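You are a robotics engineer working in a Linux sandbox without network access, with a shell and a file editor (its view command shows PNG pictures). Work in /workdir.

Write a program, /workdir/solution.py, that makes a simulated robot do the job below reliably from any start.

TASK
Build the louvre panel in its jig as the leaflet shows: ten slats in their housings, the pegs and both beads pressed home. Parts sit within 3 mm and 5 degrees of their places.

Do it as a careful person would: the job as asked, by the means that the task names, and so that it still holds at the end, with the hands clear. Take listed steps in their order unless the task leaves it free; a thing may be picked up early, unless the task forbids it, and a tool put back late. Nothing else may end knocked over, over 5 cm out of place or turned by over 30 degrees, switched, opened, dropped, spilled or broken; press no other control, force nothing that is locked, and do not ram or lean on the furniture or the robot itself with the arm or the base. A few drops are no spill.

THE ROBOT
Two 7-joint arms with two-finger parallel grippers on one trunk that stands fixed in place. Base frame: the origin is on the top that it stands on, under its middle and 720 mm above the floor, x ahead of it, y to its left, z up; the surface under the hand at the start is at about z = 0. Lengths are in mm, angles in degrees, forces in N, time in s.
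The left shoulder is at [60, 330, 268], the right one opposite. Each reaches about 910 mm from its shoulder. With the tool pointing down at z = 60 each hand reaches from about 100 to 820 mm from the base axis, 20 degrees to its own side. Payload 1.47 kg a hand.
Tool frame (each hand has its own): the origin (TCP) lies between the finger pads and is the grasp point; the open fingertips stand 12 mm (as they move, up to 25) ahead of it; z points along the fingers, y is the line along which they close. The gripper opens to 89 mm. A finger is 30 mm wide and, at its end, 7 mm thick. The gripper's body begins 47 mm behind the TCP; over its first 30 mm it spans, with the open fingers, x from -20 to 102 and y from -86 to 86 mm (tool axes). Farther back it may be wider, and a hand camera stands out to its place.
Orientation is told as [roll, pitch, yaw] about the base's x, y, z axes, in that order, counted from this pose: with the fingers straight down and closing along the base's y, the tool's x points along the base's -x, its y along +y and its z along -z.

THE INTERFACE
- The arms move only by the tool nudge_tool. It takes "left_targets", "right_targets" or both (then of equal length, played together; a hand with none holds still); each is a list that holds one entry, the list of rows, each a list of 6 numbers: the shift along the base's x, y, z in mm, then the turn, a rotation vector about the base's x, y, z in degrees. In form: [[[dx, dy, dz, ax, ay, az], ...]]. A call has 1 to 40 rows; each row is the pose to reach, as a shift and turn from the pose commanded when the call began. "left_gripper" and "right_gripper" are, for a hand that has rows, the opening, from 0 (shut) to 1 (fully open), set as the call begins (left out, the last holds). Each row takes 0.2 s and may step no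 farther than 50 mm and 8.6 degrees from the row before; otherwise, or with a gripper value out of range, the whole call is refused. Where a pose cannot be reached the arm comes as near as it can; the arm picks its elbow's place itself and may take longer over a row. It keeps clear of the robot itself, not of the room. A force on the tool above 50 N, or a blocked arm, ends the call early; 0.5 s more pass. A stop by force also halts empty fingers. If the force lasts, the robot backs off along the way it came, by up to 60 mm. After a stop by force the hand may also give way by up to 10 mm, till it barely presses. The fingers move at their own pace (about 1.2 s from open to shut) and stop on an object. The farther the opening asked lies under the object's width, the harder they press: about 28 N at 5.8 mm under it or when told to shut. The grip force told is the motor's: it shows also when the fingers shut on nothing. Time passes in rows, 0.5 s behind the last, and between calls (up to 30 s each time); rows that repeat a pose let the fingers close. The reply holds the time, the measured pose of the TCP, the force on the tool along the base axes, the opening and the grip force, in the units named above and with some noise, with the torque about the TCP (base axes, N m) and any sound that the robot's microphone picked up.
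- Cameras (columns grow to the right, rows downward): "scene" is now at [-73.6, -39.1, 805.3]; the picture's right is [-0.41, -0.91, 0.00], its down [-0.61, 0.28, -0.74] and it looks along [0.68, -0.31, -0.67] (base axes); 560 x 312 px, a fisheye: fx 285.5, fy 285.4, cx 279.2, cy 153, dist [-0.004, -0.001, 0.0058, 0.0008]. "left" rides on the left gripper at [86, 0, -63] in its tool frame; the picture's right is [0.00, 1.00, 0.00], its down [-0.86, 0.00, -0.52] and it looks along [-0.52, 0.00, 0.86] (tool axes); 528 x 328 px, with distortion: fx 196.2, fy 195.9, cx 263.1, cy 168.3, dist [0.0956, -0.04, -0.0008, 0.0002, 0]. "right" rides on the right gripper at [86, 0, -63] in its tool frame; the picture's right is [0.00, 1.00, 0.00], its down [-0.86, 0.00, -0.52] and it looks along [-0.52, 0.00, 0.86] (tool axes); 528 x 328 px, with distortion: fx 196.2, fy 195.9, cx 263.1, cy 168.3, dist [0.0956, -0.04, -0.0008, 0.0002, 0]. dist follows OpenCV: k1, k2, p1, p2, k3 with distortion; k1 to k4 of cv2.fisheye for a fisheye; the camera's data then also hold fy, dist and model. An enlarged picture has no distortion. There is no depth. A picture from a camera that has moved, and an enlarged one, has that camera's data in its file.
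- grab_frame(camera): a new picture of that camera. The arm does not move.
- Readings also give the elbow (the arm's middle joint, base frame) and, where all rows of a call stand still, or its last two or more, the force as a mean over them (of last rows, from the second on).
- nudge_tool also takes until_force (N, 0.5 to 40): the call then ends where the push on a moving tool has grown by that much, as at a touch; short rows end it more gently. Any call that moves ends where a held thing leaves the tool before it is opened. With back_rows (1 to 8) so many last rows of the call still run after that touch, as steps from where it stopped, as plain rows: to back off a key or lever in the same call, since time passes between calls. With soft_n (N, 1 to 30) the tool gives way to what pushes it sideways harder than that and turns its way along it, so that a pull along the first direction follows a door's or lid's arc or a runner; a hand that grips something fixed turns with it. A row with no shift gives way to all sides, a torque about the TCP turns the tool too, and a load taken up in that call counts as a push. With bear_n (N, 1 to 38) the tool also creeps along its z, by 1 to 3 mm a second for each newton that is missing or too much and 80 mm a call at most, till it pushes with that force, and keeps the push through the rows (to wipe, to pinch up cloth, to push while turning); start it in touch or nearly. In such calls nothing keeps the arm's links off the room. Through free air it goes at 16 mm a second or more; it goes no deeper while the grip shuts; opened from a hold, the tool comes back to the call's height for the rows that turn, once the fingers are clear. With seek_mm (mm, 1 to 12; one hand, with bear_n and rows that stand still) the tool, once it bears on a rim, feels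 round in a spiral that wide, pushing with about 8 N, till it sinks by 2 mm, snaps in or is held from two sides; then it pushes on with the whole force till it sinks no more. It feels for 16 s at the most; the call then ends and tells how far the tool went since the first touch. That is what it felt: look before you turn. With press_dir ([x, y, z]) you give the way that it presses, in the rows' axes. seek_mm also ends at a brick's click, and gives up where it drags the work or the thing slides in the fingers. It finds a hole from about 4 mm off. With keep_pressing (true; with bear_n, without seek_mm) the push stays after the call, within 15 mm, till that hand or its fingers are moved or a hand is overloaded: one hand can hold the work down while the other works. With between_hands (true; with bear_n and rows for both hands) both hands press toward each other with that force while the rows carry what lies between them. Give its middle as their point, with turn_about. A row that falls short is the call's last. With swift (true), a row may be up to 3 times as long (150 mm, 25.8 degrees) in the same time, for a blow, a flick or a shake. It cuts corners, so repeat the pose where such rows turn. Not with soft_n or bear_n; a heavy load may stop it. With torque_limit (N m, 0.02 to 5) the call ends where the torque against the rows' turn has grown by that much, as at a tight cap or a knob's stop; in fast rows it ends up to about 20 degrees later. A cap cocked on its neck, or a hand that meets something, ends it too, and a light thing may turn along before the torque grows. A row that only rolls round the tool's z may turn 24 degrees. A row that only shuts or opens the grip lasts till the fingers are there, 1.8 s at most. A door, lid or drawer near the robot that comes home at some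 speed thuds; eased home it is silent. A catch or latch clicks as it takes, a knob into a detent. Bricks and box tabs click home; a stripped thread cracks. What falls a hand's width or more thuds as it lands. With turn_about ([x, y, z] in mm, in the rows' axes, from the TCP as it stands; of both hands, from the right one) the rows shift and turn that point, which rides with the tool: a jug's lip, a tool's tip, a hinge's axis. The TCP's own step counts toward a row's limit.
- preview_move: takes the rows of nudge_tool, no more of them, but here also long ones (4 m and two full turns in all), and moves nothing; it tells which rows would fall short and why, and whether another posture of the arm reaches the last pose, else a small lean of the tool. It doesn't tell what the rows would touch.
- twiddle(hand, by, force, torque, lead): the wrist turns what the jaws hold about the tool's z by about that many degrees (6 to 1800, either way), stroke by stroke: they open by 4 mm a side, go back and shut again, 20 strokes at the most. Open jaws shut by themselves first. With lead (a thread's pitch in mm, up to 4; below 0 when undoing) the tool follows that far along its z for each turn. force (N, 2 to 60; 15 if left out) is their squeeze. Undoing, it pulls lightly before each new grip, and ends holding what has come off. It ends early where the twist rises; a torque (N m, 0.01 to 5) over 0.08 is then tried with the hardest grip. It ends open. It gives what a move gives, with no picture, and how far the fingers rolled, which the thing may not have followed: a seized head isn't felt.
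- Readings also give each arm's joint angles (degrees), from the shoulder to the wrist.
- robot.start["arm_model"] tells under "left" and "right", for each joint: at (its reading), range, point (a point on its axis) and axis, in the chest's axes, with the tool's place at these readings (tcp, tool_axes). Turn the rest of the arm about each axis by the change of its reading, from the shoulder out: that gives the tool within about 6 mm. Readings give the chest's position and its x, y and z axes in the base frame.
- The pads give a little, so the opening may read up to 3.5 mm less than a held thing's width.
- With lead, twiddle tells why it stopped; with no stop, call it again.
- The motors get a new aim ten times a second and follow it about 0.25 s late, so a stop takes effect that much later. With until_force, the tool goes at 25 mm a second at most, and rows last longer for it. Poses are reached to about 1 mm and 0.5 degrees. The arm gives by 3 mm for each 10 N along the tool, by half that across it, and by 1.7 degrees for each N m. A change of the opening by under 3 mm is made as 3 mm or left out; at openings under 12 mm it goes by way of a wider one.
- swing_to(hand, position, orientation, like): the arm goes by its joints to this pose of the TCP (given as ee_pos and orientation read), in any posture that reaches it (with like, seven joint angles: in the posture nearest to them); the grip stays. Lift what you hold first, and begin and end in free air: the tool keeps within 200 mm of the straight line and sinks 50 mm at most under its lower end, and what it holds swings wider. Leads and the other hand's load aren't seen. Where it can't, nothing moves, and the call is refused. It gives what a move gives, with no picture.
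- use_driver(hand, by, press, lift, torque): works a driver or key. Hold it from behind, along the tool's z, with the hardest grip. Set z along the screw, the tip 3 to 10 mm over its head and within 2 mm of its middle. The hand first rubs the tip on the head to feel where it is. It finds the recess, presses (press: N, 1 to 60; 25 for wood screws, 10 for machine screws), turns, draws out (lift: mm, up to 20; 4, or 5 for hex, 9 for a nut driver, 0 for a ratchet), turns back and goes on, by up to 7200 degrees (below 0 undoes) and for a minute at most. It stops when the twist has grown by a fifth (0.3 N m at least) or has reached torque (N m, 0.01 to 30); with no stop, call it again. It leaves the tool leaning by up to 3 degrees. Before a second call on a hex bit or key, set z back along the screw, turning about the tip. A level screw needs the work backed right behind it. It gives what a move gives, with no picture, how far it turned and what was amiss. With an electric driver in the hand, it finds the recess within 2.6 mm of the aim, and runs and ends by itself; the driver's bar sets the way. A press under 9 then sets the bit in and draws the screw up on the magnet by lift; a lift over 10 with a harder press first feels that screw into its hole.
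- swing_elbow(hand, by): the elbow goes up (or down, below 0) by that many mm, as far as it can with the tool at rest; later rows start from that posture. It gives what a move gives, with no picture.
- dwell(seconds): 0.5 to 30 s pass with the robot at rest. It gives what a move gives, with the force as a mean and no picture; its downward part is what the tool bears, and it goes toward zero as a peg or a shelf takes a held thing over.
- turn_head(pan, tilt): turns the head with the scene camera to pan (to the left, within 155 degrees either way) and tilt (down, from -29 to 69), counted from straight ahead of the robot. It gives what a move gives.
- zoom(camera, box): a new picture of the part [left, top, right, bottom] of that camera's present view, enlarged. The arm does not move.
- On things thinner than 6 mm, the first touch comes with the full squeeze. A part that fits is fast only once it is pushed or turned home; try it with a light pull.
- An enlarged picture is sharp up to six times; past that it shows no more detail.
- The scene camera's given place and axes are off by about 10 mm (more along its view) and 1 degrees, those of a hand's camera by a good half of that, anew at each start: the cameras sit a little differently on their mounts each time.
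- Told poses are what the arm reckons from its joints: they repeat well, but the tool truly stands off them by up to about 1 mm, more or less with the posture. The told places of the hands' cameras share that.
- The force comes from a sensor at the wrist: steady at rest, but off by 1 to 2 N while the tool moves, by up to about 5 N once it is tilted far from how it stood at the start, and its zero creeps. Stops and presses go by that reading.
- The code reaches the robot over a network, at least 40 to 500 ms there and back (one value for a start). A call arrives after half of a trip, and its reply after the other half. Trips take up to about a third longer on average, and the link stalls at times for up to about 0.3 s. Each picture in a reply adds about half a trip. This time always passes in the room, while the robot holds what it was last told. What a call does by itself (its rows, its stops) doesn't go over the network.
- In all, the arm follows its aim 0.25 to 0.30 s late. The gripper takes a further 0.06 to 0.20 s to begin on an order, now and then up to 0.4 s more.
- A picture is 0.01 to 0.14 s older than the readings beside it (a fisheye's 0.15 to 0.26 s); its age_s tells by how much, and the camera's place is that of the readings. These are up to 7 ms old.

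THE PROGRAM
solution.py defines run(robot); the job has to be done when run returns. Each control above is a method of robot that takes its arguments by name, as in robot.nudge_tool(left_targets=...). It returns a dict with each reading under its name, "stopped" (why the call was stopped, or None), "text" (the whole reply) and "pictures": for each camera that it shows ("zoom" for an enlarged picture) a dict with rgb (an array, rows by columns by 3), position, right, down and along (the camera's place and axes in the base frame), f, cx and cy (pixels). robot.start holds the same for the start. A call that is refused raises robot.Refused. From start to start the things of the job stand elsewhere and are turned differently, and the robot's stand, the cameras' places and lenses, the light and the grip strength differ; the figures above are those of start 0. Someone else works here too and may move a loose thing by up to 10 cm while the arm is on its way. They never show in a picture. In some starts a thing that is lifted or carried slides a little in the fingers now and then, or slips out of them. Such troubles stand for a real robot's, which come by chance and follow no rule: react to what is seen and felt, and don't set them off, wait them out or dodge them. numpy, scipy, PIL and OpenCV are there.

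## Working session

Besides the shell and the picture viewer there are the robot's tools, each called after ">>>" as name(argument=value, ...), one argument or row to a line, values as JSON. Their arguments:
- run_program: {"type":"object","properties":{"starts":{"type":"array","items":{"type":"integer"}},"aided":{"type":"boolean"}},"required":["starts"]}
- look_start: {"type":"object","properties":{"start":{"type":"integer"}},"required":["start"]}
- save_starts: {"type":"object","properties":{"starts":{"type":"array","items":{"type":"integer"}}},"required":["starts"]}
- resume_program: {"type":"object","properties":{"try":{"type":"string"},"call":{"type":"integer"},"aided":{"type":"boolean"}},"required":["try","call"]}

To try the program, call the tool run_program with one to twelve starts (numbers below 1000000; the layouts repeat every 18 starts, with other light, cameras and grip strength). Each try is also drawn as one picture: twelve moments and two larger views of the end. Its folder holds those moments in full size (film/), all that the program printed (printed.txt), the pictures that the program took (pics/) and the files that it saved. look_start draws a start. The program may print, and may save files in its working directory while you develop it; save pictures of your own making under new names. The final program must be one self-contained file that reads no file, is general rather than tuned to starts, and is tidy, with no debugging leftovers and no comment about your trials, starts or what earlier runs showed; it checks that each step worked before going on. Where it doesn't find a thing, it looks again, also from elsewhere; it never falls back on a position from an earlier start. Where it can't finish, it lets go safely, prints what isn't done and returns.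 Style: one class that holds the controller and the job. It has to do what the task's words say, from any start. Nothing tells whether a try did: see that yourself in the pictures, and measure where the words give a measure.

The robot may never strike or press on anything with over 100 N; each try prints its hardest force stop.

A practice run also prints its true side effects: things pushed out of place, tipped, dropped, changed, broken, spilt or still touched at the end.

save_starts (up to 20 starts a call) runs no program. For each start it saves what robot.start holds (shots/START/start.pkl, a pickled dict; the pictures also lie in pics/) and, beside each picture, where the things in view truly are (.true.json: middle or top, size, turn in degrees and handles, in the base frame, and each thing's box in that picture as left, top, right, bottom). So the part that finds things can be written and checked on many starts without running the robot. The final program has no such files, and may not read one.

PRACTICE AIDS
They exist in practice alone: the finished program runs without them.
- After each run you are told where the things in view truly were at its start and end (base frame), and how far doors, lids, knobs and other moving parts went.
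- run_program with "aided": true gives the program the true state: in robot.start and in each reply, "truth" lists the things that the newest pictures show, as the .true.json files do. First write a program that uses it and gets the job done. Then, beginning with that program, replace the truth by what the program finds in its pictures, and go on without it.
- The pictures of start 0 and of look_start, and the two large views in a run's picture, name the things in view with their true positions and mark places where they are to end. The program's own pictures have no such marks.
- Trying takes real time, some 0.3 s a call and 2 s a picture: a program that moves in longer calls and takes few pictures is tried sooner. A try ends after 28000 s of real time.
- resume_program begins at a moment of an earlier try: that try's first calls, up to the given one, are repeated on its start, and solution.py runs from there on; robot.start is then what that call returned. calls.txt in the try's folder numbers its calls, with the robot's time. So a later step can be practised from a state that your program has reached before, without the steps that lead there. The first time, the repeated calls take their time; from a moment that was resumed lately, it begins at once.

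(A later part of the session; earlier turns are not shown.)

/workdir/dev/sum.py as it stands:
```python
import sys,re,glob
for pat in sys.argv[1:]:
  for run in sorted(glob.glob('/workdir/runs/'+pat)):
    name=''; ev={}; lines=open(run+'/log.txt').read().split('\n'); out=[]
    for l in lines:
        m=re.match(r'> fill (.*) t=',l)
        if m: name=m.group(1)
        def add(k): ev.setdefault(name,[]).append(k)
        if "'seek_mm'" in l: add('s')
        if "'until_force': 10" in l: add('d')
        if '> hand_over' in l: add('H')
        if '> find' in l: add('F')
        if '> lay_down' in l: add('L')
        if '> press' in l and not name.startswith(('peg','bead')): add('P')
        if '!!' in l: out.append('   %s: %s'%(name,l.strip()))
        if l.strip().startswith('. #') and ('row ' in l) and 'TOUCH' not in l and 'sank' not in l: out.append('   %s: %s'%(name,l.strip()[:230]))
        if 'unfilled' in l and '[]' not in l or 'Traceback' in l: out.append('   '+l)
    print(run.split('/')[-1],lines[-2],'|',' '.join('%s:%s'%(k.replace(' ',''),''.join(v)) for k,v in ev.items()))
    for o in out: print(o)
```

>>> run_program(
  starts=[20,23,26,27,28,29,33,35],
  aided=true,
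)

```text
start 20: the program ran to its end; ended at 1104 s after 501 calls; force stops 0; side effects: none; picture: runs/030_start20/film.png
truly, at the start (base frame, mm): closing stile middle [660.0, -127.0, 32.0], turned 90.0 degrees; louvre rail middle [392.0, -573.0, 32.0], turned -104.0 degrees; louvre rail middle [467.0, -480.0, 32.0], turned 90.0 degrees; louvre slat middle [607.0, 118.0, 33.0], turned 90.0 degrees; louvre slat middle [607.0, 165.0, 33.0], turned 90.0 degrees; louvre slat middle [607.0, 212.0, 33.0], turned 90.0 degrees; louvre slat middle [607.0, 259.0, 33.0], turned 90.0 degrees; louvre slat middle [607.0, 306.0, 33.0], turned 90.0 degrees; louvre slat middle [437.0, 118.0, 33.0], turned 90.0 degrees; louvre slat middle [437.0, 165.0, 33.0], turned 90.0 degrees; louvre slat middle [437.0, 212.0, 33.0], turned 90.0 degrees; louvre slat middle [437.0, 259.0, 33.0], turned 90.0 degrees; louvre slat middle [437.0, 306.0, 33.0], turned 90.0 degrees; cover bead middle [522.0, -417.0, 26.0], turned -180.0 degrees; oak peg middle [637.0, -567.0, 39.0], turned 90.0 degrees; oak peg middle [637.0, -531.0, 39.0], turned 90.0 degrees
truly, at the end (base frame, mm): closing stile middle [580.0, -127.0, 32.0], turned 90.0 degrees; louvre rail middle [497.0, -297.0, 32.0], turned -90.0 degrees; louvre rail middle [498.0, 42.0, 32.0], turned 90.0 degrees; louvre slat middle [607.0, 118.0, 33.0], turned 90.0 degrees; louvre slat middle [607.0, 165.0, 33.0], turned 90.0 degrees; louvre slat middle [607.0, 212.0, 33.0], turned 90.0 degrees; louvre slat middle [607.0, 259.0, 33.0], turned 90.0 degrees; louvre slat middle [607.0, 306.0, 33.0], turned 90.0 degrees; louvre slat middle [437.0, 118.0, 33.0], turned 90.0 degrees; louvre slat middle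 [437.0, 165.0, 33.0], turned 90.0 degrees; louvre slat middle [437.0, 212.0, 33.0], turned 90.0 degrees; louvre slat middle [437.0, 259.0, 33.0], turned 90.0 degrees; louvre slat middle [437.0, 306.0, 33.0], turned 90.0 degrees; cover bead middle [522.0, -417.0, 26.0], turned -180.0 degrees; oak peg middle [637.0, -531.0, 39.0], turned 90.0 degrees; cover bead middle [577.0, -359.0, 26.0], turned 176.0 degrees
peg 1: it did not snap in
peg 1: it did not snap in
A peg is nowhere to be seen.
peg 1: it does not go in
peg 1: it does not go in
peg 1: it does not go in
peg 1: it does not go in
peg 1: it did not snap in
peg 1: it did not snap in
peg 1: it did not snap in
Not done: peg 1, peg 2, peg 3, peg 4, slat 1, slat 2, slat 3, slat 4, slat 5, slat 6, slat 7, slat 8, slat 9, slat 10, bead 1, bead 2

start 23: the program ran to its end; ended at 1746 s after 983 calls; force stops 0; side effects: none; picture: runs/030_start23/film.png
truly, at the start (base frame, mm): closing stile middle [660.0, -127.0, 32.0], turned 90.0 degrees; louvre rail middle [489.0, -602.0, 27.0], turned 106.0 degrees; louvre rail middle [467.0, -480.0, 32.0], turned 90.0 degrees; louvre slat middle [607.0, 118.0, 33.0], turned 90.0 degrees; louvre slat middle [607.0, 165.0, 33.0], turned 90.0 degrees; louvre slat middle [607.0, 212.0, 33.0], turned 90.0 degrees; louvre slat middle [607.0, 259.0, 33.0], turned 90.0 degrees; louvre slat middle [607.0, 306.0, 33.0], turned 90.0 degrees; louvre slat middle [437.0, 118.0, 33.0], turned 90.0 degrees; louvre slat middle [437.0, 165.0, 33.0], turned 90.0 degrees; louvre slat middle [437.0, 212.0, 33.0], turned 90.0 degrees; louvre slat middle [437.0, 259.0, 33.0], turned 90.0 degrees; louvre slat middle [437.0, 306.0, 33.0], turned 90.0 degrees; cover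 bead middle [522.0, -417.0, 26.0], turned -180.0 degrees; oak peg middle [637.0, -567.0, 39.0], turned 90.0 degrees; oak peg middle [637.0, -531.0, 39.0], turned 90.0 degrees
truly, at the end (base frame, mm): closing stile middle [580.0, -126.0, 32.0], turned 90.0 degrees; louvre rail middle [497.0, -297.0, 32.0], turned 90.0 degrees; louvre rail middle [497.0, 43.0, 32.0], turned 90.0 degrees; louvre slat middle [497.0, -31.0, 32.0], turned 90.0 degrees; louvre slat middle [498.0, -87.0, 32.0], turned 90.0 degrees; louvre slat middle [498.0, -143.0, 32.0], turned 90.0 degrees; louvre slat middle [497.0, -199.0, 32.0], turned 90.0 degrees; louvre slat middle [498.0, -255.0, 32.0], turned 90.0 degrees; louvre slat middle [498.0, -3.0, 32.0], turned 90.0 degrees; louvre slat middle [498.0, -59.0, 32.0], turned 90.0 degrees; louvre slat middle [497.0, -115.0, 32.0], turned 90.0 degrees; louvre slat middle [497.0, -171.0, 32.0], turned 90.0 degrees; louvre slat middle [498.0, -227.0, 32.0], turned 90.0 degrees; cover bead middle [420.0, -127.0, 50.0], turned -90.0 degrees; oak peg middle [415.0, -297.0, 39.0], turned 124.0 degrees; oak peg middle [580.0, -296.0, 39.0], turned 125.0 degrees
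peg 1: it did not snap in
peg 1: it did not snap in
peg 1: it did not snap in
peg 1: it did not snap in
peg 1: it did not snap in
peg 1: it did not snap in
peg 1: it did not snap in
peg 1: it did not snap in
peg 2: it did not snap in
peg 2: it did not snap in
peg 2: it did not snap in
peg 2: the fingers missed the peg
peg 2: the fingers missed the peg
peg 2: it did not snap in
peg 4: it did not snap in
The panel is built.

start 26: the program ran to its end; ended at 1382 s after 680 calls; force stops 0; side effects: none; picture: runs/030_start26/film.png
truly, at the start (base frame, mm): closing stile middle [660.0, -127.0, 32.0], turned 90.0 degrees; louvre rail middle [416.0, -563.0, 32.0], turned -83.0 degrees; louvre rail middle [467.0, -480.0, 32.0], turned 90.0 degrees; louvre slat middle [607.0, 118.0, 33.0], turned 90.0 degrees; louvre slat middle [607.0, 165.0, 33.0], turned 90.0 degrees; louvre slat middle [607.0, 212.0, 33.0], turned 90.0 degrees; louvre slat middle [607.0, 259.0, 33.0], turned 90.0 degrees; louvre slat middle [607.0, 306.0, 33.0], turned 90.0 degrees; louvre slat middle [437.0, 118.0, 33.0], turned 90.0 degrees; louvre slat middle [437.0, 165.0, 33.0], turned 90.0 degrees; louvre slat middle [437.0, 212.0, 33.0], turned 90.0 degrees; louvre slat middle [437.0, 259.0, 33.0], turned 90.0 degrees; louvre slat middle [437.0, 306.0, 33.0], turned 90.0 degrees; cover bead middle [437.0, -417.0, 26.0], turned 175.0 degrees; oak peg middle [637.0, -567.0, 39.0], turned 90.0 degrees; oak peg middle [637.0, -531.0, 39.0], turned 90.0 degrees
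truly, at the end (base frame, mm): closing stile middle [580.0, -127.0, 32.0], turned 90.0 degrees; louvre rail middle [498.0, -298.0, 32.0], turned -90.0 degrees; louvre rail middle [498.0, 42.0, 32.0], turned 90.0 degrees; louvre slat middle [607.0, 118.0, 33.0], turned 90.0 degrees; louvre slat middle [607.0, 165.0, 33.0], turned 90.0 degrees; louvre slat middle [607.0, 212.0, 33.0], turned 90.0 degrees; louvre slat middle [607.0, 259.0, 33.0], turned 90.0 degrees; louvre slat middle [607.0, 306.0, 33.0], turned 90.0 degrees; louvre slat middle [437.0, 118.0, 33.0], turned 90.0 degrees; louvre slat middle [437.0, 165.0, 33.0], turned 90.0 degrees; louvre slat middle [437.0, 212.0, 33.0], turned 90.0 degrees; louvre slat middle [437.0, 259.0, 33.0], turned 90.0 degrees; louvre slat middle [437.0, 306.0, 33.0], turned 90.0 degrees; cover bead middle [437.0, -417.0, 26.0], turned 175.0 degrees; cover bead middle [522.0, -363.0, 26.0], turned -180.0 degrees; oak peg middle [659.0, -68.0, 21.0], turned 90.0 degrees
rail 1: it does not go in
rail 1: it does not go in
rail 1: it does not go in
peg 1: it did not snap in
peg 1: it did not snap in
A peg is nowhere to be seen.
peg 1: it does not go in
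peg 1: it does not go in
peg 1: it does not go in
peg 1: it does not go in
peg 1: it did not snap in
peg 1: it did not snap in
peg 1: it did not snap in
Not done: peg 1, peg 2, peg 3, peg 4, slat 1, slat 2, slat 3, slat 4, slat 5, slat 6, slat 7, slat 8, slat 9, slat 10, bead 1, bead 2

start 27: the program ran to its end; ended at 1352 s after 672 calls; force stops 0; side effects: none; picture: runs/030_start27/film.png
truly, at the start (base frame, mm): closing stile middle [660.0, -127.0, 32.0], turned 90.0 degrees; louvre rail middle [445.0, -559.0, 32.0], turned 92.0 degrees; louvre rail middle [467.0, -480.0, 32.0], turned 90.0 degrees; louvre slat middle [607.0, 118.0, 33.0], turned 90.0 degrees; louvre slat middle [607.0, 165.0, 33.0], turned 90.0 degrees; louvre slat middle [607.0, 212.0, 33.0], turned 90.0 degrees; louvre slat middle [607.0, 259.0, 33.0], turned 90.0 degrees; louvre slat middle [607.0, 306.0, 33.0], turned 90.0 degrees; louvre slat middle [437.0, 118.0, 33.0], turned 90.0 degrees; louvre slat middle [437.0, 165.0, 33.0], turned 90.0 degrees; louvre slat middle [437.0, 212.0, 33.0], turned 90.0 degrees; louvre slat middle [437.0, 259.0, 33.0], turned 90.0 degrees; louvre slat middle [437.0, 306.0, 33.0], turned 90.0 degrees; cover bead middle [522.0, -417.0, 26.0], turned -180.0 degrees; oak peg middle [637.0, -567.0, 39.0], turned 90.0 degrees; oak peg middle [637.0, -531.0, 39.0], turned 90.0 degrees
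truly, at the end (base frame, mm): closing stile middle [579.0, -127.0, 32.0], turned 90.0 degrees; louvre rail middle [497.0, -298.0, 32.0], turned 90.0 degrees; louvre rail middle [497.0, 43.0, 32.0], turned 90.0 degrees; louvre slat middle [607.0, 118.0, 33.0], turned 90.0 degrees; louvre slat middle [607.0, 165.0, 33.0], turned 90.0 degrees; louvre slat middle [607.0, 212.0, 33.0], turned 90.0 degrees; louvre slat middle [607.0, 259.0, 33.0], turned 90.0 degrees; louvre slat middle [607.0, 306.0, 33.0], turned 90.0 degrees; louvre slat middle [437.0, 118.0, 33.0], turned 90.0 degrees; louvre slat middle [437.0, 165.0, 33.0], turned 90.0 degrees; louvre slat middle [437.0, 212.0, 33.0], turned 90.0 degrees; louvre slat middle [437.0, 259.0, 33.0], turned 90.0 degrees; louvre slat middle [437.0, 306.0, 33.0], turned 90.0 degrees; cover bead middle [522.0, -417.0, 26.0], turned -180.0 degrees; oak peg middle [656.0, 52.0, 21.0], turned 98.0 degrees; cover bead middle [538.0, -368.0, 26.0], turned 2.0 degrees
closing stile: the closing stile slipped out of the fingers
rail 1: the rail slipped out of the fingers
rail 1: the rail is not where it was
rail 2: the rail slipped out of the fingers
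peg 1: it did not snap in
peg 2: it did not snap in
peg 2: it did not snap in
peg 2: the fingers missed the peg
peg 2: the fingers missed the peg
A peg is nowhere to be seen.
peg 2: it does not go in
peg 2: it does not go in
peg 2: the peg does not sit in the fingers as it should
peg 2: it does not go in
peg 2: it does not go in
Not done: peg 2, peg 3, peg 4, slat 1, slat 2, slat 3, slat 4, slat 5, slat 6, slat 7, slat 8, slat 9, slat 10, bead 1, bead 2

start 28: the program ran to its end; ended at 1262 s after 615 calls; force stops 0; side effects: none; picture: runs/030_start28/film.png
truly, at the start (base frame, mm): closing stile middle [610.0, 123.0, 32.0], turned 90.0 degrees; louvre rail middle [458.0, -361.0, 24.0], turned 86.0 degrees; louvre rail middle [417.0, -230.0, 32.0], turned 90.0 degrees; louvre slat middle [557.0, 368.0, 33.0], turned 90.0 degrees; louvre slat middle [557.0, 415.0, 33.0], turned 90.0 degrees; louvre slat middle [557.0, 462.0, 33.0], turned 90.0 degrees; louvre slat middle [557.0, 509.0, 33.0], turned 90.0 degrees; louvre slat middle [557.0, 556.0, 33.0], turned 90.0 degrees; louvre slat middle [387.0, 368.0, 33.0], turned 90.0 degrees; louvre slat middle [387.0, 415.0, 33.0], turned 90.0 degrees; louvre slat middle [387.0, 462.0, 33.0], turned 90.0 degrees; louvre slat middle [387.0, 509.0, 33.0], turned 90.0 degrees; louvre slat middle [387.0, 556.0, 33.0], turned 90.0 degrees; cover bead middle [472.0, -167.0, 26.0], turned 180.0 degrees; oak peg middle [587.0, -317.0, 39.0], turned 90.0 degrees; oak peg middle [587.0, -281.0, 39.0], turned 90.0 degrees
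truly, at the end (base frame, mm): closing stile middle [530.0, 124.0, 32.0], turned 90.0 degrees; louvre rail middle [448.0, -47.0, 32.0], turned 90.0 degrees; louvre rail middle [448.0, 293.0, 32.0], turned 90.0 degrees; louvre slat middle [557.0, 368.0, 33.0], turned 90.0 degrees; louvre slat middle [557.0, 415.0, 33.0], turned 90.0 degrees; louvre slat middle [557.0, 462.0, 33.0], turned 90.0 degrees; louvre slat middle [557.0, 509.0, 33.0], turned 90.0 degrees; louvre slat middle [557.0, 556.0, 33.0], turned 90.0 degrees; louvre slat middle [387.0, 368.0, 33.0], turned 90.0 degrees; louvre slat middle [387.0, 415.0, 33.0], turned 90.0 degrees; louvre slat middle [387.0, 462.0, 33.0], turned 90.0 degrees; louvre slat middle [387.0, 509.0, 33.0], turned 90.0 degrees; louvre slat middle [387.0, 556.0, 33.0], turned 90.0 degrees; cover bead middle [472.0, -167.0, 26.0], turned -180.0 degrees; oak peg middle [609.0, 4.0, 21.0], turned 96.0 degrees; oak peg middle [530.0, -46.0, 39.0], turned 114.0 degrees
peg 3: it did not snap in
peg 3: it did not snap in
A peg is nowhere to be seen.
peg 3: it does not go in
peg 3: it does not go in
peg 3: it does not go in
peg 3: it does not go in
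peg 3: it did not snap in
peg 3: it did not snap in
peg 3: it did not snap in
Not done: peg 3, peg 4, slat 1, slat 2, slat 3, slat 4, slat 5, slat 6, slat 7, slat 8, slat 9, slat 10, bead 1, bead 2

start 29: the program ran to its end; ended at 1492 s after 798 calls; force stops 0; side effects: none; picture: runs/030_start29/film.png
truly, at the start (base frame, mm): closing stile middle [660.0, -127.0, 32.0], turned 90.0 degrees; louvre rail middle [454.0, -614.0, 23.0], turned -85.0 degrees; louvre rail middle [467.0, -480.0, 32.0], turned 90.0 degrees; louvre slat middle [607.0, 118.0, 33.0], turned 90.0 degrees; louvre slat middle [607.0, 165.0, 33.0], turned 90.0 degrees; louvre slat middle [607.0, 212.0, 33.0], turned 90.0 degrees; louvre slat middle [607.0, 259.0, 33.0], turned 90.0 degrees; louvre slat middle [607.0, 306.0, 33.0], turned 90.0 degrees; louvre slat middle [437.0, 118.0, 33.0], turned 90.0 degrees; louvre slat middle [437.0, 165.0, 33.0], turned 90.0 degrees; louvre slat middle [437.0, 212.0, 33.0], turned 90.0 degrees; louvre slat middle [437.0, 259.0, 33.0], turned 90.0 degrees; louvre slat middle [437.0, 306.0, 33.0], turned 90.0 degrees; cover bead middle [522.0, -417.0, 26.0], turned -180.0 degrees; oak peg middle [637.0, -567.0, 39.0], turned 90.0 degrees; oak peg middle [637.0, -531.0, 39.0], turned 90.0 degrees
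truly, at the end (base frame, mm): closing stile middle [580.0, -126.0, 32.0], turned 90.0 degrees; louvre rail middle [498.0, -297.0, 32.0], turned -90.0 degrees; louvre rail middle [497.0, 43.0, 32.0], turned 90.0 degrees; louvre slat middle [498.0, -31.0, 32.0], turned 90.0 degrees; louvre slat middle [497.0, -59.0, 32.0], turned 90.0 degrees; louvre slat middle [498.0, -115.0, 32.0], turned 90.0 degrees; louvre slat middle [497.0, -171.0, 32.0], turned 90.0 degrees; louvre slat middle [498.0, -227.0, 32.0], turned 90.0 degrees; louvre slat middle [498.0, -3.0, 32.0], turned 90.0 degrees; louvre slat middle [498.0, -87.0, 32.0], turned 90.0 degrees; louvre slat middle [498.0, -143.0, 32.0], turned 90.0 degrees; louvre slat middle [498.0, -199.0, 32.0], turned 90.0 degrees; louvre slat middle [497.0, -255.0, 32.0], turned 90.0 degrees; cover bead middle [421.0, -127.0, 50.0], turned -90.0 degrees; oak peg middle [416.0, -297.0, 39.0], turned 127.0 degrees; oak peg middle [580.0, -296.0, 39.0], turned 117.0 degrees
peg 1: it did not snap in
peg 1: it did not snap in
peg 1: it did not snap in
peg 1: it did not snap in
peg 1: it did not snap in
peg 2: it did not snap in
peg 2: it did not snap in
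peg 2: it did not snap in
peg 2: it did not snap in
peg 2: it did not snap in
peg 2: it did not snap in
peg 2: it did not snap in
peg 2: it did not snap in
The panel is built.

start 33: the program ran to its end; ended at 1716 s after 869 calls; force stops 0; side effects: none; picture: runs/030_start33/film.png
truly, at the start (base frame, mm): closing stile middle [648.0, -112.0, 32.0], turned -87.0 degrees; louvre rail middle [409.0, -575.0, 32.0], turned 94.0 degrees; louvre rail middle [467.0, -480.0, 32.0], turned 90.0 degrees; louvre slat middle [607.0, 118.0, 33.0], turned 90.0 degrees; louvre slat middle [607.0, 165.0, 33.0], turned 90.0 degrees; louvre slat middle [607.0, 212.0, 33.0], turned 90.0 degrees; louvre slat middle [607.0, 259.0, 33.0], turned 90.0 degrees; louvre slat middle [607.0, 306.0, 33.0], turned 90.0 degrees; louvre slat middle [437.0, 118.0, 33.0], turned 90.0 degrees; louvre slat middle [437.0, 165.0, 33.0], turned 90.0 degrees; louvre slat middle [437.0, 212.0, 33.0], turned 90.0 degrees; louvre slat middle [437.0, 259.0, 33.0], turned 90.0 degrees; louvre slat middle [437.0, 306.0, 33.0], turned 90.0 degrees; cover bead middle [522.0, -417.0, 26.0], turned -180.0 degrees; oak peg middle [637.0, -567.0, 39.0], turned 90.0 degrees; oak peg middle [637.0, -531.0, 39.0], turned 90.0 degrees
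truly, at the end (base frame, mm): closing stile middle [580.0, -127.0, 32.0], turned 90.0 degrees; louvre rail middle [498.0, -297.0, 32.0], turned 90.0 degrees; louvre rail middle [498.0, 43.0, 32.0], turned 90.0 degrees; louvre slat middle [607.0, 118.0, 33.0], turned 90.0 degrees; louvre slat middle [607.0, 165.0, 33.0], turned 90.0 degrees; louvre slat middle [607.0, 212.0, 33.0], turned 90.0 degrees; louvre slat middle [607.0, 259.0, 33.0], turned 90.0 degrees; louvre slat middle [607.0, 306.0, 33.0], turned 90.0 degrees; louvre slat middle [437.0, 118.0, 33.0], turned 90.0 degrees; louvre slat middle [437.0, 165.0, 33.0], turned 90.0 degrees; louvre slat middle [437.0, 212.0, 33.0], turned 90.0 degrees; louvre slat middle [437.0, 259.0, 33.0], turned 90.0 degrees; louvre slat middle [437.0, 306.0, 33.0], turned 90.0 degrees; cover bead middle [523.0, -417.0, 26.0], turned -180.0 degrees; oak peg middle [659.0, -304.0, 21.0], turned 114.0 degrees; oak peg middle [580.0, -297.0, 39.0], turned 108.0 degrees
peg 1: it did not snap in
peg 1: it did not snap in
peg 1: it did not snap in
peg 1: it did not snap in
peg 1: it did not snap in
peg 1: it did not snap in
peg 2: it did not snap in
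peg 2: it did not snap in
peg 2: it did not snap in
peg 2: it did not snap in
peg 3: it did not snap in
A peg is nowhere to be seen.
peg 3: it does not go in
peg 3: it does not go in
peg 3: it does not go in
peg 3: it does not go in
peg 3: it does not go in
peg 3: it did not snap in
peg 3: it did not snap in
peg 3: it did not snap in
Not done: peg 3, peg 4, slat 1, slat 2, slat 3, slat 4, slat 5, slat 6, slat 7, slat 8, slat 9, slat 10, bead 1, bead 2

start 35: the program ran to its end; ended at 2027 s after 974 calls; force stops 0; side effects: none; picture: runs/030_start35/film.png
truly, at the start (base frame, mm): closing stile middle [660.0, -227.0, 32.0], turned 90.0 degrees; louvre rail middle [458.0, -675.0, 32.0], turned -112.0 degrees; louvre rail middle [467.0, -580.0, 32.0], turned 90.0 degrees; louvre slat middle [607.0, 18.0, 33.0], turned 90.0 degrees; louvre slat middle [607.0, 65.0, 33.0], turned 90.0 degrees; louvre slat middle [607.0, 112.0, 33.0], turned 90.0 degrees; louvre slat middle [607.0, 159.0, 33.0], turned 90.0 degrees; louvre slat middle [607.0, 206.0, 33.0], turned 90.0 degrees; louvre slat middle [437.0, 18.0, 33.0], turned 90.0 degrees; louvre slat middle [437.0, 65.0, 33.0], turned 90.0 degrees; louvre slat middle [437.0, 112.0, 33.0], turned 90.0 degrees; louvre slat middle [437.0, 159.0, 33.0], turned 90.0 degrees; louvre slat middle [437.0, 206.0, 33.0], turned 90.0 degrees; cover bead middle [522.0, -517.0, 26.0], turned -180.0 degrees; oak peg middle [637.0, -667.0, 39.0], turned 90.0 degrees; oak peg middle [637.0, -631.0, 39.0], turned 90.0 degrees
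truly, at the end (base frame, mm): closing stile middle [580.0, -226.0, 32.0], turned 90.0 degrees; louvre rail middle [497.0, -396.0, 32.0], turned -90.0 degrees; louvre rail middle [497.0, -56.0, 32.0], turned 90.0 degrees; louvre slat middle [498.0, -130.0, 32.0], turned 90.0 degrees; louvre slat middle [498.0, -186.0, 32.0], turned 90.0 degrees; louvre slat middle [498.0, -214.0, 32.0], turned 90.0 degrees; louvre slat middle [497.0, -298.0, 32.0], turned 90.0 degrees; louvre slat middle [497.0, -354.0, 32.0], turned -90.0 degrees; louvre slat middle [497.0, -102.0, 32.0], turned 90.0 degrees; louvre slat middle [498.0, -158.0, 32.0], turned 90.0 degrees; louvre slat middle [498.0, -242.0, 32.0], turned 90.0 degrees; louvre slat middle [498.0, -270.0, 32.0], turned 90.0 degrees; louvre slat middle [498.0, -326.0, 32.0], turned 90.0 degrees; cover bead middle [420.0, -226.0, 50.0], turned -90.0 degrees; oak peg middle [415.0, -396.0, 39.0], turned 53.0 degrees; oak peg middle [580.0, -396.0, 39.0], turned 98.0 degrees
peg 1: it did not snap in
peg 1: it did not snap in
peg 1: it did not snap in
peg 1: it did not snap in
peg 2: it did not snap in
peg 2: it did not snap in
peg 2: it did not snap in
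peg 2: it did not snap in
peg 2: it did not snap in
peg 2: it did not snap in
peg 3: it did not snap in
peg 4: it did not snap in
slat 3: the slat is not where it was
slat 3: the slat is not where it was
The panel is built.
```

```bash
cd /workdir; python3 dev/sum.py '030*' | cut -c1-220
```

```text
030_start20 END t=1104 calls 501 cpu 77 | rail2:d peg1:sFFsLFsssLFFF
   peg 1: !! insert it does not go in
   peg 1: !! insert it does not go in
   peg 1: !! insert it does not go in
   peg 1: !! insert it does not go in
030_start23 END t=1746 calls 983 cpu 120 | closingstile:s peg1:sFFFFFFFF peg2:sFFFFFF peg3:s peg4:sF bead1:s bead2:s
   peg 2: !! pick the fingers missed the peg
   peg 2: !! pick the fingers missed the peg
030_start26 END t=1382 calls 680 cpu 133 | rail1:HddddddddddddddddddddddddLFH peg1:sFFsLFsssLFFF
   rail 1: !! insert it does not go in
   rail 1: !! insert it does not go in
   rail 1: !! insert it does not go in
   peg 1: !! insert it does not go in
   peg 1: !! insert it does not go in
   peg 1: !! insert it does not go in
   peg 1: !! insert it does not go in
030_start27 END t=1352 calls 672 cpu 105 | closingstile:F rail1:FFd rail2:Fdd peg1:sF peg2:sFFFFssLFHssL
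   closing stile: . #53 r  [578.6, -128.5, 93.8] F [0.2, 0.3, 0.3] T [-0.05, 0.0, 0.0] w 2.9 J [46, 28, -27, 106, 16, 50, -79] row 7 (right hand): the held thing left the tool; the commanded pose i
   closing stile: !! insert the closing stile slipped out of the fingers
   rail 1: . #77 r  [470.3, -420.9, 119.1] F [0.0, 0.0, -0.1] T [-0.01, -0.01, 0.02] w 8.0 J [9, 0, -21, 137, -2, 43, -11] row 5 (right hand): the held thing left the tool; the commanded pose i
   rail 1: !! insert the rail slipped out of the fingers
   rail 1: !! pick the rail is not where it was
   rail 2: . #143 r  [444.6, -557.9, 98.9] F [0.0, 0.0, 0.3] T [0.01, 0.0, 0.01] w 2.9 J [0, 8, -31, 132, 7, 42, -38] row 6 (right hand): the held thing left the tool; the commanded pose i
   rail 2: !! pick the rail slipped out of the fingers
   peg 2: !! pick the fingers missed the peg
   peg 2: !! pick the fingers missed the peg
   peg 2: !! insert it does not go in
   peg 2: !! insert it does not go in
   peg 2: !! hand_over the peg does not sit in the fingers as it should
   peg 2: !! insert it does not go in
   peg 2: !! insert it does not go in
030_start28 END t=1262 calls 615 cpu 93 | peg1:s peg2:s peg3:sFFsLFHsssLFFF
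   peg 3: !! insert it does not go in
   peg 3: !! insert it does not go in
   peg 3: !! insert it does not go in
   peg 3: !! insert it does not go in
030_start29 END t=1492 calls 798 cpu 87 | peg1:sFFFFF peg2:sFFFFFFFF peg3:s peg4:s bead2:s
030_start33 END t=1716 calls 869 cpu 130 | closingstile:s rail2:dd peg1:sFFFFFF peg2:sFFFF peg3:sFssLFHHsssLFFF
   peg 3: !! insert it does not go in
   peg 3: !! insert it does not go in
   peg 3: !! insert it does not go in
   peg 3: !! insert it does not go in
   peg 3: !! insert it does not go in
030_start35 END t=2026 calls 974 cpu 130 | rail1:d peg1:sFFFF peg2:sFFFFFF peg3:sF peg4:F slat3:FF slat10:H bead2:s
   slat 3: !! pick the slat is not where it was
   slat 3: !! pick the slat is not where it was
```

```bash
cd /workdir && cat src/f_job.py
```

```text
    # Finding

    def put_jig(self, pose):
        for thing in [self.jig, *self.bench]:
            thing.pose = pose

    def set_up(self):
        """Finds the jig, learns from it how each camera sits on its hand, and takes stock of the parts."""
        for hand in OTHER:
            self.travel(hand, PARKS[hand], FULLY_OPEN)
        for x, y in product((500, 440, 560), (-130, 130, -330, 330)):
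            views, found = self.look_down(x, y), Record(shape=LOADED_JIG, pose=None)
            if self.search(found, views, box((250, 750), (-700, 700), (14, 22))):
                if self.align([found], views, (10, 10, 10, 1, 1, 3), (6, 4, 2, 1, 0.5)) > self.FOUND:
                    self.put_jig(frame(found.pose[:3, 3] * (1, 1, 0), turn_of(found.pose) * Z))
                    if all(self.calibrate(hand) for hand in sorted(OTHER, key=lambda hand: hand != views[0].camera)):
                        self.parts = [Record(shape=form, pose=self.jig.pose @ pose, seat=None) for form, pose in SUPPLY]
                        self.take_stock()
                        return self.calibrate_head()
                    self.put_jig(None)
        raise RuntimeError('the jig was not found')

    def calibrate(self, hand):
        """Fits the hand camera's mount to views of the jig from several sides; returns whether that worked."""
        views = []
        for x, height, yaw in ((-40, 150, 80), (0, 190, 0), (-40, 150, -80), (-40, 260, 0)):
            views += self.look_at(hand, apply(self.jig.pose, x * X), height, yaw)
        self.mount[hand] = np.eye(4)
        group = [self.jig, Record(shape=HINGE_STILE, pose=self.jig.pose @ HINGE_SEAT)]
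        score = self.align(group, views, (20, 20, 0.01, 0.01, 0.01, 3), (10, 6, 4, 2, 1, 0.5, 0.5), mount=hand)
        self.put_jig(self.jig.pose)
        if score > self.FOUND:
            self.balance(views)
        return score > self.FOUND

    def calibrate_head(self):
        """Turns the head to the jig and fits its camera's mount to what it shows."""
        for hand in OTHER:
            self.park(hand)
        x, y, z = self.jig.pose[:3, 3] - self.overview['position']
        self.call('turn_head', pan=np.degrees(np.arctan2(y, x)), tilt=np.degrees(np.arctan2(-z, np.hypot(x, y))))
        self.overview = self.call('grab_frame', camera='scene')['pictures']['scene']
        views, group, results = self.see_from_head(self.jig.pose[:3, 3]), [self.jig, *self.parts], []
        for x, y in product(range(-42, 43, 6), repeat=2):
            self.mount['scene'] = frame((x, y, 0))
            results.append((self.agreement(group[:3], views, 3), self.mount['scene']))
        self.mount['scene'] = max(results, key=lambda result: result[0])[1]
        self.align(group[:3], views, (0,) * 6, (4, 3, 2, 1, 0.7), mount='scene')
        self.balance(views)

    def take_stock(self):
        """Looks over the whole table, measures the loose parts and searches for those that aren't where expected."""
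        places = apply(self.jig.pose, [(-20, 380, 0), (40, 250, 0), (-20, 40, 0), (40, -130, 0), (-20, -300, 0), (40, -430, 0)])
        views = [view for x, y, _ in places for view in self.look_down(x, y)]
        for part in self.loose():
            if part.pose is not None:
                self.align([part], views, LYING, (2, 1, 0.5))
                self.tell_apart(part, views)
                if self.agreement([part], views) < self.SEEN:
                    self.lose(part)
        hopeless = set()
        for part in self.loose():
            if part.pose is None and part.shape.name not in hopeless and not self.track_down(part, views, self.jig.pose @ TABLE):
                hopeless.add(part.shape.name)

    def track_down(self, part, views, region):
        """Searches the views for a lost part and looks closely at what turns up; returns whether it is found."""
        form = part.shape
        places = [pose for other, pose in SUPPLY + [(seat.shape, seat.pose) for seat in SEATS] if other is form]
        twins = [thing.pose for thing in self.known() if thing.shape is form]
        hints = [pose for pose in [part.last, *(self.jig.pose @ places)] if not among(form, pose, twins, 15, 30)]
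        for _ in range(3):
            if self.search(part, views, region, hints, part.phantoms) < self.SEEN:
                break
            seen, point = part.pose, part.pose[:3, 3]
            close = [view for yaw in (-75, 0, 75) for view in self.look_over(nearer(point), part, yaw)]
            if self.refit(part, close, (3,) * 6, self.slid(part)) > self.FOUND:
                self.tell_apart(part, close)
                return True
            part.phantoms.append(seen)
        part.pose = None
        return False

    def find(self, part):
        """Looks for a lost part: round its last place, then over the whole table, then closely from place to place."""
        part.sought = True
        grid = apply(self.jig.pose, [(x, y, 20) for y in range(-450, 451, 180) for x in (-90, 110)])
        last = part.last[:3, 3] * (1, 1, 0) + 20 * Z
        for point in [last, None, *grid[np.argsort(norm(grid - last, axis=1))]]:
            if point is None:
                self.take_stock()
            else:
                height = 130 + part.shape.half.max() / 2
                views = [view for yaw in (-80, 0, 80) for view in self.look_at(nearer(point), point, height, yaw)]
                self.track_down(part, views, frame(point * (1, 1, 0)) @ box((-300, 300), (-300, 300), (-5, 100)))
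            if part.pose is not None:
                return
        print(f'A {part.shape.name} is nowhere to be seen.')

    def track_frame(self, views, point):
        """Fits the jig with what is built into it to the views."""
        group = [self.jig] + [part for part in self.parts if part.seat]
        score = self.align(group, views, (2, 2, 0.01, 0.01, 0.01, 0.4), (2, 1, 0.5), frame(point))
        self.put_jig(self.jig.pose)
        return score

    def track_load(self):
        """Measures how the held part sits in the fingers; returns the views of that hand.

        A hand sees a bar edge on, so whether that has swung or sunk is judged from the head.
        """
        part, hand, form = self.hold.part, self.hold.hand, self.hold.part.shape
        views, above = self.see(hand, *self.closely(part)), [] if form is PEG else self.see_from_head(part.pose[:3, 3])
        pads, before, borne_out = self.tool(hand) @ frame(18 * Z), part.pose, self.agreement([part], above)
        score = self.refit(part, views + above, (2, 0.3, 1.5, 0.3, 4, 0.3), pads @ IN_FINGERS @ inv(pads) @ before, pads)
        if above:
            if self.agreement([part], above) < borne_out + 0.08 or same(form, part.pose, before, 3, 2.5):
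                part.pose = before
            score = self.align([part], views, (1.5 if form is SLAT else 0.2, 0.3, 0, 0.3, 0, 0.3), (1.5, 0.7), pads)
        self.hold.pose = inv(part.pose) @ self.tool(hand)
        if score < self.SEEN:
            raise RuntimeError(f'the {form.name} does not sit in the fingers as it should')
        return views

    def closely(self, part):
        """The points of a part that call for an enlarged picture."""
        return [part.pose[:3, 3]] if part.shape is PEG else []

    def look_over(self, hand, part, yaw=0):
        """Views from just so high that they show the whole part."""
        return self.look_at(hand, part.pose[:3, 3], 80 + part.shape.half.max() / 2, yaw, self.closely(part))

    def slid(self, part):
        """Poses that a lying part may have slid to while it still looks much the same."""
        return SIDEWAYS @ part.pose if part.shape is PEG else part.pose @ LENGTHWISE

    # Handling

    def close_on(self, hold):
        """Shuts the fingers and checks that they have the part."""
        self.move(hold.hand, opening=0)
        if abs(self.width(hold.hand) - hold.width) > 3:
            self.move(hold.hand, opening=hold.opening)
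            self.move(hold.hand, backed(self.aim[hold.hand], 50), step=10)
            return False
        return True

    def pick(self, hold):
        """Takes a lying part, unless the close views show that it needs another plan."""
        hand, part, planned, views = hold.hand, hold.part, hold.part.pose, []
        for distance in (110, 45):
            self.travel(hand, backed(part.pose @ hold.pose, distance), hold.opening)
            newest = self.see(hand, *self.closely(part))
            views += newest
            if part.shape.half[0] < 120:
                self.refit(part, views, LYING, self.slid(part))
            else:
                self.refit(part, views, (0.2, 3, 0.2, 0.3, 0.1, 2), self.slid(part), along(apply(part.pose, [[0 * X, X]]))[0])
            if self.agreement([part], newest) < self.SEEN:
                self.lose(part)
                raise RuntimeError(f'the {part.shape.name} is not where it was')
            if not same(part.shape, part.pose, planned, 8, 10):
                return
        goal, world = part.pose @ hold.pose, solid(self.known(part))
        self.move(hand, backed(goal, 35), step=10)
        grounded = gap(goal @ gripper(hold.width), world) < 2
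        if self.move(hand, backed(goal, -2 * grounded), step=2.5, until_force=4):
            if (inv(goal) @ self.tool(hand))[2, 3] < min(-3, 6 - hold.depth):
                self.lose(part)
                raise RuntimeError(f'the fingers met something above the {part.shape.name}')
            self.move(hand, backed(self.aim[hand], 0.7))
        if not self.close_on(hold):
            self.lose(part)
            raise RuntimeError(f'the fingers missed the {part.shape.name}')
        self.hold = Record(**{**vars(hold), 'pose': hold.pose @ frame((inv(goal) @ self.tool(hand))[2, 3] * Z)})
        edgeways = part.shape is SLAT and abs(part.pose[2, 2]) > 0.5
        self.shift(hand, 50 * (part.pose[:3, 2] * np.sign(part.pose[2, 2]) if edgeways else Z), step=9)
        if part.shape is not SLAT:
            self.track_load()

    def hand_over(self, taker):
        """Passes the held part to the other hand."""
        giver, part, hand = self.hold, self.hold.part, taker.hand
        pose, world = self.way_to_meet(giver, taker)[1], solid(self.known(part))
        boxes = np.concatenate([part.shape.boxes, swept(giver.pose, giver.width, [0]), swept(taker.pose, taker.opening, (0, 100))])
        while gap(pose @ boxes, world) < 18:
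            pose = frame(10 * Z) @ pose
        self.travel(giver.hand, pose @ giver.pose)
        self.track_load()
        if self.way_to_meet(giver, taker)[0] == np.inf:
            return
        self.travel(hand, backed(part.pose @ taker.pose, 100), taker.opening)
        self.move(hand, backed(part.pose @ taker.pose, 40), step=10)
        views, tool = self.see(hand, *self.closely(part)), self.tool(hand)
        score = self.refit(part, views, (2, 2, 2, 1, 1, 1), tool @ SIDEWAYS @ inv(tool) @ part.pose)
        goal = part.pose @ taker.pose
        self.move(hand, backed(goal, 40))
        reached = score > self.SEEN and not self.move(hand, goal, step=2.5, until_force=4)
        if not (reached and self.close_on(taker)):
            self.move(hand, backed(goal, 100), step=15)
            self.park(hand)
            raise RuntimeError(f'the {hand} hand could not take the {part.shape.name} over')
        self.hold = taker
        self.move(giver.hand, opening=giver.width + 14)
        self.move(giver.hand, backed(self.aim[giver.hand], 100), step=12)
        self.park(giver.hand)
        self.track_load()

    def release(self, opening, way):
        """Lets go of the held part and draws the hand back."""
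        hand, self.hold = self.hold.hand, None
        self.move(hand, opening=opening)
        self.shift(hand, 55 * way, step=10)

    def lay_down(self):
        """Puts the held part on the nearest free spot of the board."""
        hold, form, world = self.hold, self.hold.part.shape, solid(self.known(self.hold.part))
        boxes = np.concatenate([form.boxes, hold.pose @ gripper(hold.width + 14)])
        shut = any(part.seat and part.shape is SLAT for part in self.parts)
        options = []
        for x, y, yaw in product(range(-120, 181, 20), range(-420, 421, 30), (90, 180, 270)):
            pose = self.jig.pose @ frame((x, y, 0)) @ pointing(0 * Z, yaw) @ frame(turn=-turn_of(hold.pose))
            pose = frame((18 - extent(pose @ boxes)[0, 2]) * Z) @ pose
            over = abs(extent(inv(self.jig.pose @ BOARD.boxes[0]) @ pose @ form.boxes)[:, :2]).max() > 1
            cost = 80 * over + 50 * (shut and abs(x) < 130 and abs(y) < 220) + norm((pose - hold.part.pose)[:3, 3]) / 50
            room = gap(pose @ boxes, np.delete(world, np.nonzero(world[:, 2, 3] < 10), 0))
            options.append((cost + strain(hold.hand, pose @ hold.pose) - 5 * min(room, 12), pose @ hold.pose))
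        self.travel(hold.hand, frame(45 * Z) @ min(options, key=lambda option: option[0])[1])
        self.shift(hold.hand, -55 * Z, step=2.5, until_force=3)
        self.release(hold.width + 14, Z)
        self.lose(hold.part)

    def over(self, seat, distance):
        """The tool's pose that has the held part so far out of the seat."""
        return self.jig.pose @ frame(distance * seat.way) @ seat.pose @ self.hold.pose

    def way_out(self, seat):
        return self.jig.pose[:3, :3] @ seat.way

    def height(self, part, seat):
        """How far the part is from the end of its way into the seat."""
        return (part.pose - self.jig.pose @ seat.pose)[:3, 3] @ self.way_out(seat)

    def entered(self, part, seat):
        """Whether both ends of the part are in line with the seat and far enough in."""
        home, ends = self.jig.pose @ seat.pose, np.outer(SIDES, part.shape.half * X)
        aside = np.cross(apply(part.pose, ends * np.sign(part.pose[:3, 0] @ home[:3, 0])) - apply(home, ends), self.way_out(seat))
        return self.height(part, seat) < seat.play and norm(aside, axis=1).max() < 4 and same(part.shape, part.pose, home, 50, 15)

    def spiral_in(self, seat, short):
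        """Lowers the held part and, where it meets a rim, feels round for the way in."""
        part, hand = self.hold.part, self.hold.hand
        self.move(hand, self.over(seat, seat.hover))
        self.move(hand, self.over(seat, short - 2), step=2, until_force=5)
        if self.height(part, seat) > short + 2.5:
            self.move(hand, rest=10, bear_n=10, seek_mm=seat.seek, press_dir=(-self.way_out(seat)).tolist())
            if self.height(part, seat) < short + 4 and not seat.snap:
                self.move(hand, self.over(seat, short + 0.5), step=1, until_force=4)

    def sidle_in(self, seat, short):
        """Lowers a part that just fits between the stiles, stepping away from whichever end catches."""
        part, hand, aside = self.hold.part, self.hold.hand, frame(self.jig.pose[:3, :3] @ seat.aside)
        for _ in range(8):
            self.move(hand, aside @ self.over(seat, seat.hover), step=7, rest=2)
            idle = np.array(self.reading[hand + '_torque'])
            self.move(hand, aside @ self.over(seat, short - 2), step=2, until_force=5)
            if self.height(part, seat) < seat.play:
                if seat.aside.any():
                    self.move(hand, self.over(seat, self.height(part, seat) + 0.5), step=0.7, until_force=4)
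                return
            self.shift(hand, -1.2 * self.way_out(seat), rest=3, until_force=10)
            twist = (self.reading[hand + '_torque'] - idle) @ self.jig.pose[:3, 1]
            self.hold.pose = frame(0.8 * np.sign(twist) * X) @ self.hold.pose

    def insert(self, seat):
        """Lines the held part up over its seat, feels it in and lets go."""
        hold, part, hand = self.hold, self.hold.part, self.hold.hand
        hold.pose = self.way_to_seat(hold, seat, solid(self.known(part)), part.shape.alike)[1] @ hold.pose
        self.travel(hand, self.over(seat, seat.hover + 20))
        for distance in (seat.hover + 20, seat.hover):
            self.move(hand, self.over(seat, distance), step=7)
            if self.track_frame(self.track_load(), self.over(seat, 0)[:3, 3]) < self.SEEN:
                raise RuntimeError('the frame is not where it was')
            cost, _, short = self.way_to_seat(hold, seat, solid(self.known(part)), FLIPS[:1])
            if cost == np.inf:
                return
        self.snapped = False
        (self.spiral_in if seat.seek else self.sidle_in)(seat, short)
        height = self.height(part, seat)
        if height > max(seat.play, short + 2.5):
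            self.shift(hand, (seat.hover + 20 - height) * self.way_out(seat), step=7)
            raise RuntimeError('it does not go in')
        self.release(seat.opening, self.way_out(seat))
        if seat.snap:
            part.pose = self.jig.pose @ frame(min(height, seat.play - 1) * seat.way) @ seat.pose
        else:
            self.check_seat(part, seat, hand)

    def check_seat(self, part, seat, hand):
        """Measures a part that should be in the seat."""
        views, axes = self.look_over(hand, part), frame(seat.pose[:3, 3], upright(seat.way))
        self.track_frame(views, part.pose[:3, 3])
        starts = self.jig.pose @ axes @ IN_SEAT @ inv(axes) @ seat.pose
        if self.refit(part, views, (1, 1, 4, 1, 1, 1), starts, self.jig.pose @ axes) < self.SEEN:
            self.lose(part)
            raise RuntimeError(f'the {part.shape.name} is not in its place')
        self.tell_apart(part, views)

    def press(self, part, seat, force):
        """Feels for the part's middle with shut fingers and presses on it if it has entered; returns the hand."""
        way = self.way_out(seat)
        top = apply(self.jig.pose, seat.pose[:3, 3]) + way * (21 if part.shape is PEG else part.shape.half[2])
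        tools = [(hand, backed(pointing(top, yaw, upright(way)), tip_reach(0))) for hand in OTHER
                 for yaw in ((0, 180) if part.shape is SLAT else (90, 180, 270))]
        hand, tool = min(tools, key=lambda option: strain(*option) + norm(self.aim[option[0]][:3, 3] - top) / 100)
        self.travel(hand, backed(tool, seat.play + 35), 0)
        self.move(hand, backed(tool, seat.play + 12), step=10)
        if self.move(hand, backed(tool, -4), step=2, until_force=3) and (self.tool(hand) - tool)[:3, 3] @ way < seat.play:
            self.move(hand, backed(tool, -force / 2), step=1, until_force=force)
        self.shift(hand, 75 * way, step=15)
        return hand

    def drive_home(self, part, seat):
        """Finishes a part that has entered its seat."""
        if seat.snap:
            self.press(part, seat, seat.snap)
            if not self.snapped:
                self.lose(part)
                raise RuntimeError('it did not snap in')
        elif self.height(part, seat) > 2:
            self.check_seat(part, seat, self.press(part, seat, 6))
            if not self.entered(part, seat) or self.height(part, seat) > 2:
                raise RuntimeError('it is not home')
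        part.pose, part.seat, self.snapped = self.jig.pose @ seat.pose, seat, False

    # The job

    def advance(self, seat):
        """Takes the next step towards filling the seat."""
        if self.hold:
            holds = self.plan(self.hold.part, seat)
            if not holds:
                return self.lay_down()
            return self.hand_over(holds[1]) if len(holds) > 1 else self.insert(seat)
        parts = self.loose(seat.shape)
        for part in parts:
            if part.pose is None and not part.sought:
                return self.find(part)
        parts = [part for part in parts if part.pose is not None]
        for part in parts:
            if self.entered(part, seat):
                return self.drive_home(part, seat)
        home = self.jig.pose @ seat.pose
        for part in sorted(parts, key=lambda part: norm((part.pose - home)[:3, 3]) - 20 * part.pose[2, 3]):
            if part.shape is PEG:
                part.pose = along(apply(part.pose, [[0 * X, X + 1e-3 * Y]]))[0]
            holds = self.plan(part, seat)
            if holds:
                return self.pick(holds[0])
        for part in self.loose(seat.shape):
            part.sought = False
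            if part.pose is not None:
                self.lose(part)
        raise RuntimeError(f'no {seat.shape.name} can be taken')

    def fill(self, seat):
        """Works on the seat till it is filled or too much has gone wrong; returns whether it is filled."""
        troubles = 0
        for _ in range(40):
            if self.filled(seat) or troubles == 9:
                break
            try:
                self.advance(seat)
            except (RuntimeError, self.robot.Refused) as trouble:
                print(f'{seat.name}: {trouble}')
                troubles += 1
                if self.hold and troubles % 3 == 0:
                    with suppress(RuntimeError, self.robot.Refused):
                        self.lay_down()
        return self.filled(seat)

    def inspect(self, seats):
        """Looks the seats over once more; a part that isn't seen at home there counts as loose again."""
        points = apply(self.jig.pose, [(0, -110, 30), (0, 110, 30)])
        views = [view for point in points for view in self.look_at(nearer(self.jig.pose[:3, 3]), point, 190)]
        self.track_frame(views, self.jig.pose[:3, 3])
        for part, seat in [(part, seat) for part in self.parts for seat in seats if part.seat is seat and not seat.snap]:
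            home = part.pose
            if self.align([part], views, (1,) * 6, (1.5, 0.7)) > self.SEEN and same(part.shape, part.pose, home, 2, 4):
                part.pose = home
            else:
                part.pose, part.seat = home, None
                with suppress(RuntimeError):
                    self.check_seat(part, seat, nearer(home[:3, 3]))

    def complete(self, seats):
        """Fills the seats in their order and checks them; returns whether they all hold their parts."""
        if not all(self.fill(seat) for seat in seats):
            return False
        if not seats[-1].snap:
            self.inspect(seats)
        return all(self.fill(seat) for seat in seats)

    def build(self):
        try:
            self.set_up()
            all(self.complete(seats) for seats in (SEATS[:4], SEATS[4:18], SEATS[18:]))
        except (RuntimeError, self.robot.Refused) as trouble:
            print(f'Stopped: {trouble}')
        with suppress(RuntimeError, self.robot.Refused):
            if self.hold:
                self.lay_down()
            for hand in OTHER:
                self.park(hand)
        missing = [seat.name for seat in SEATS if not self.filled(seat)]
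        print('Not done: ' + ', '.join(missing) if missing else 'The panel is built.')


def run(robot):
    Louvre(robot).build()
```

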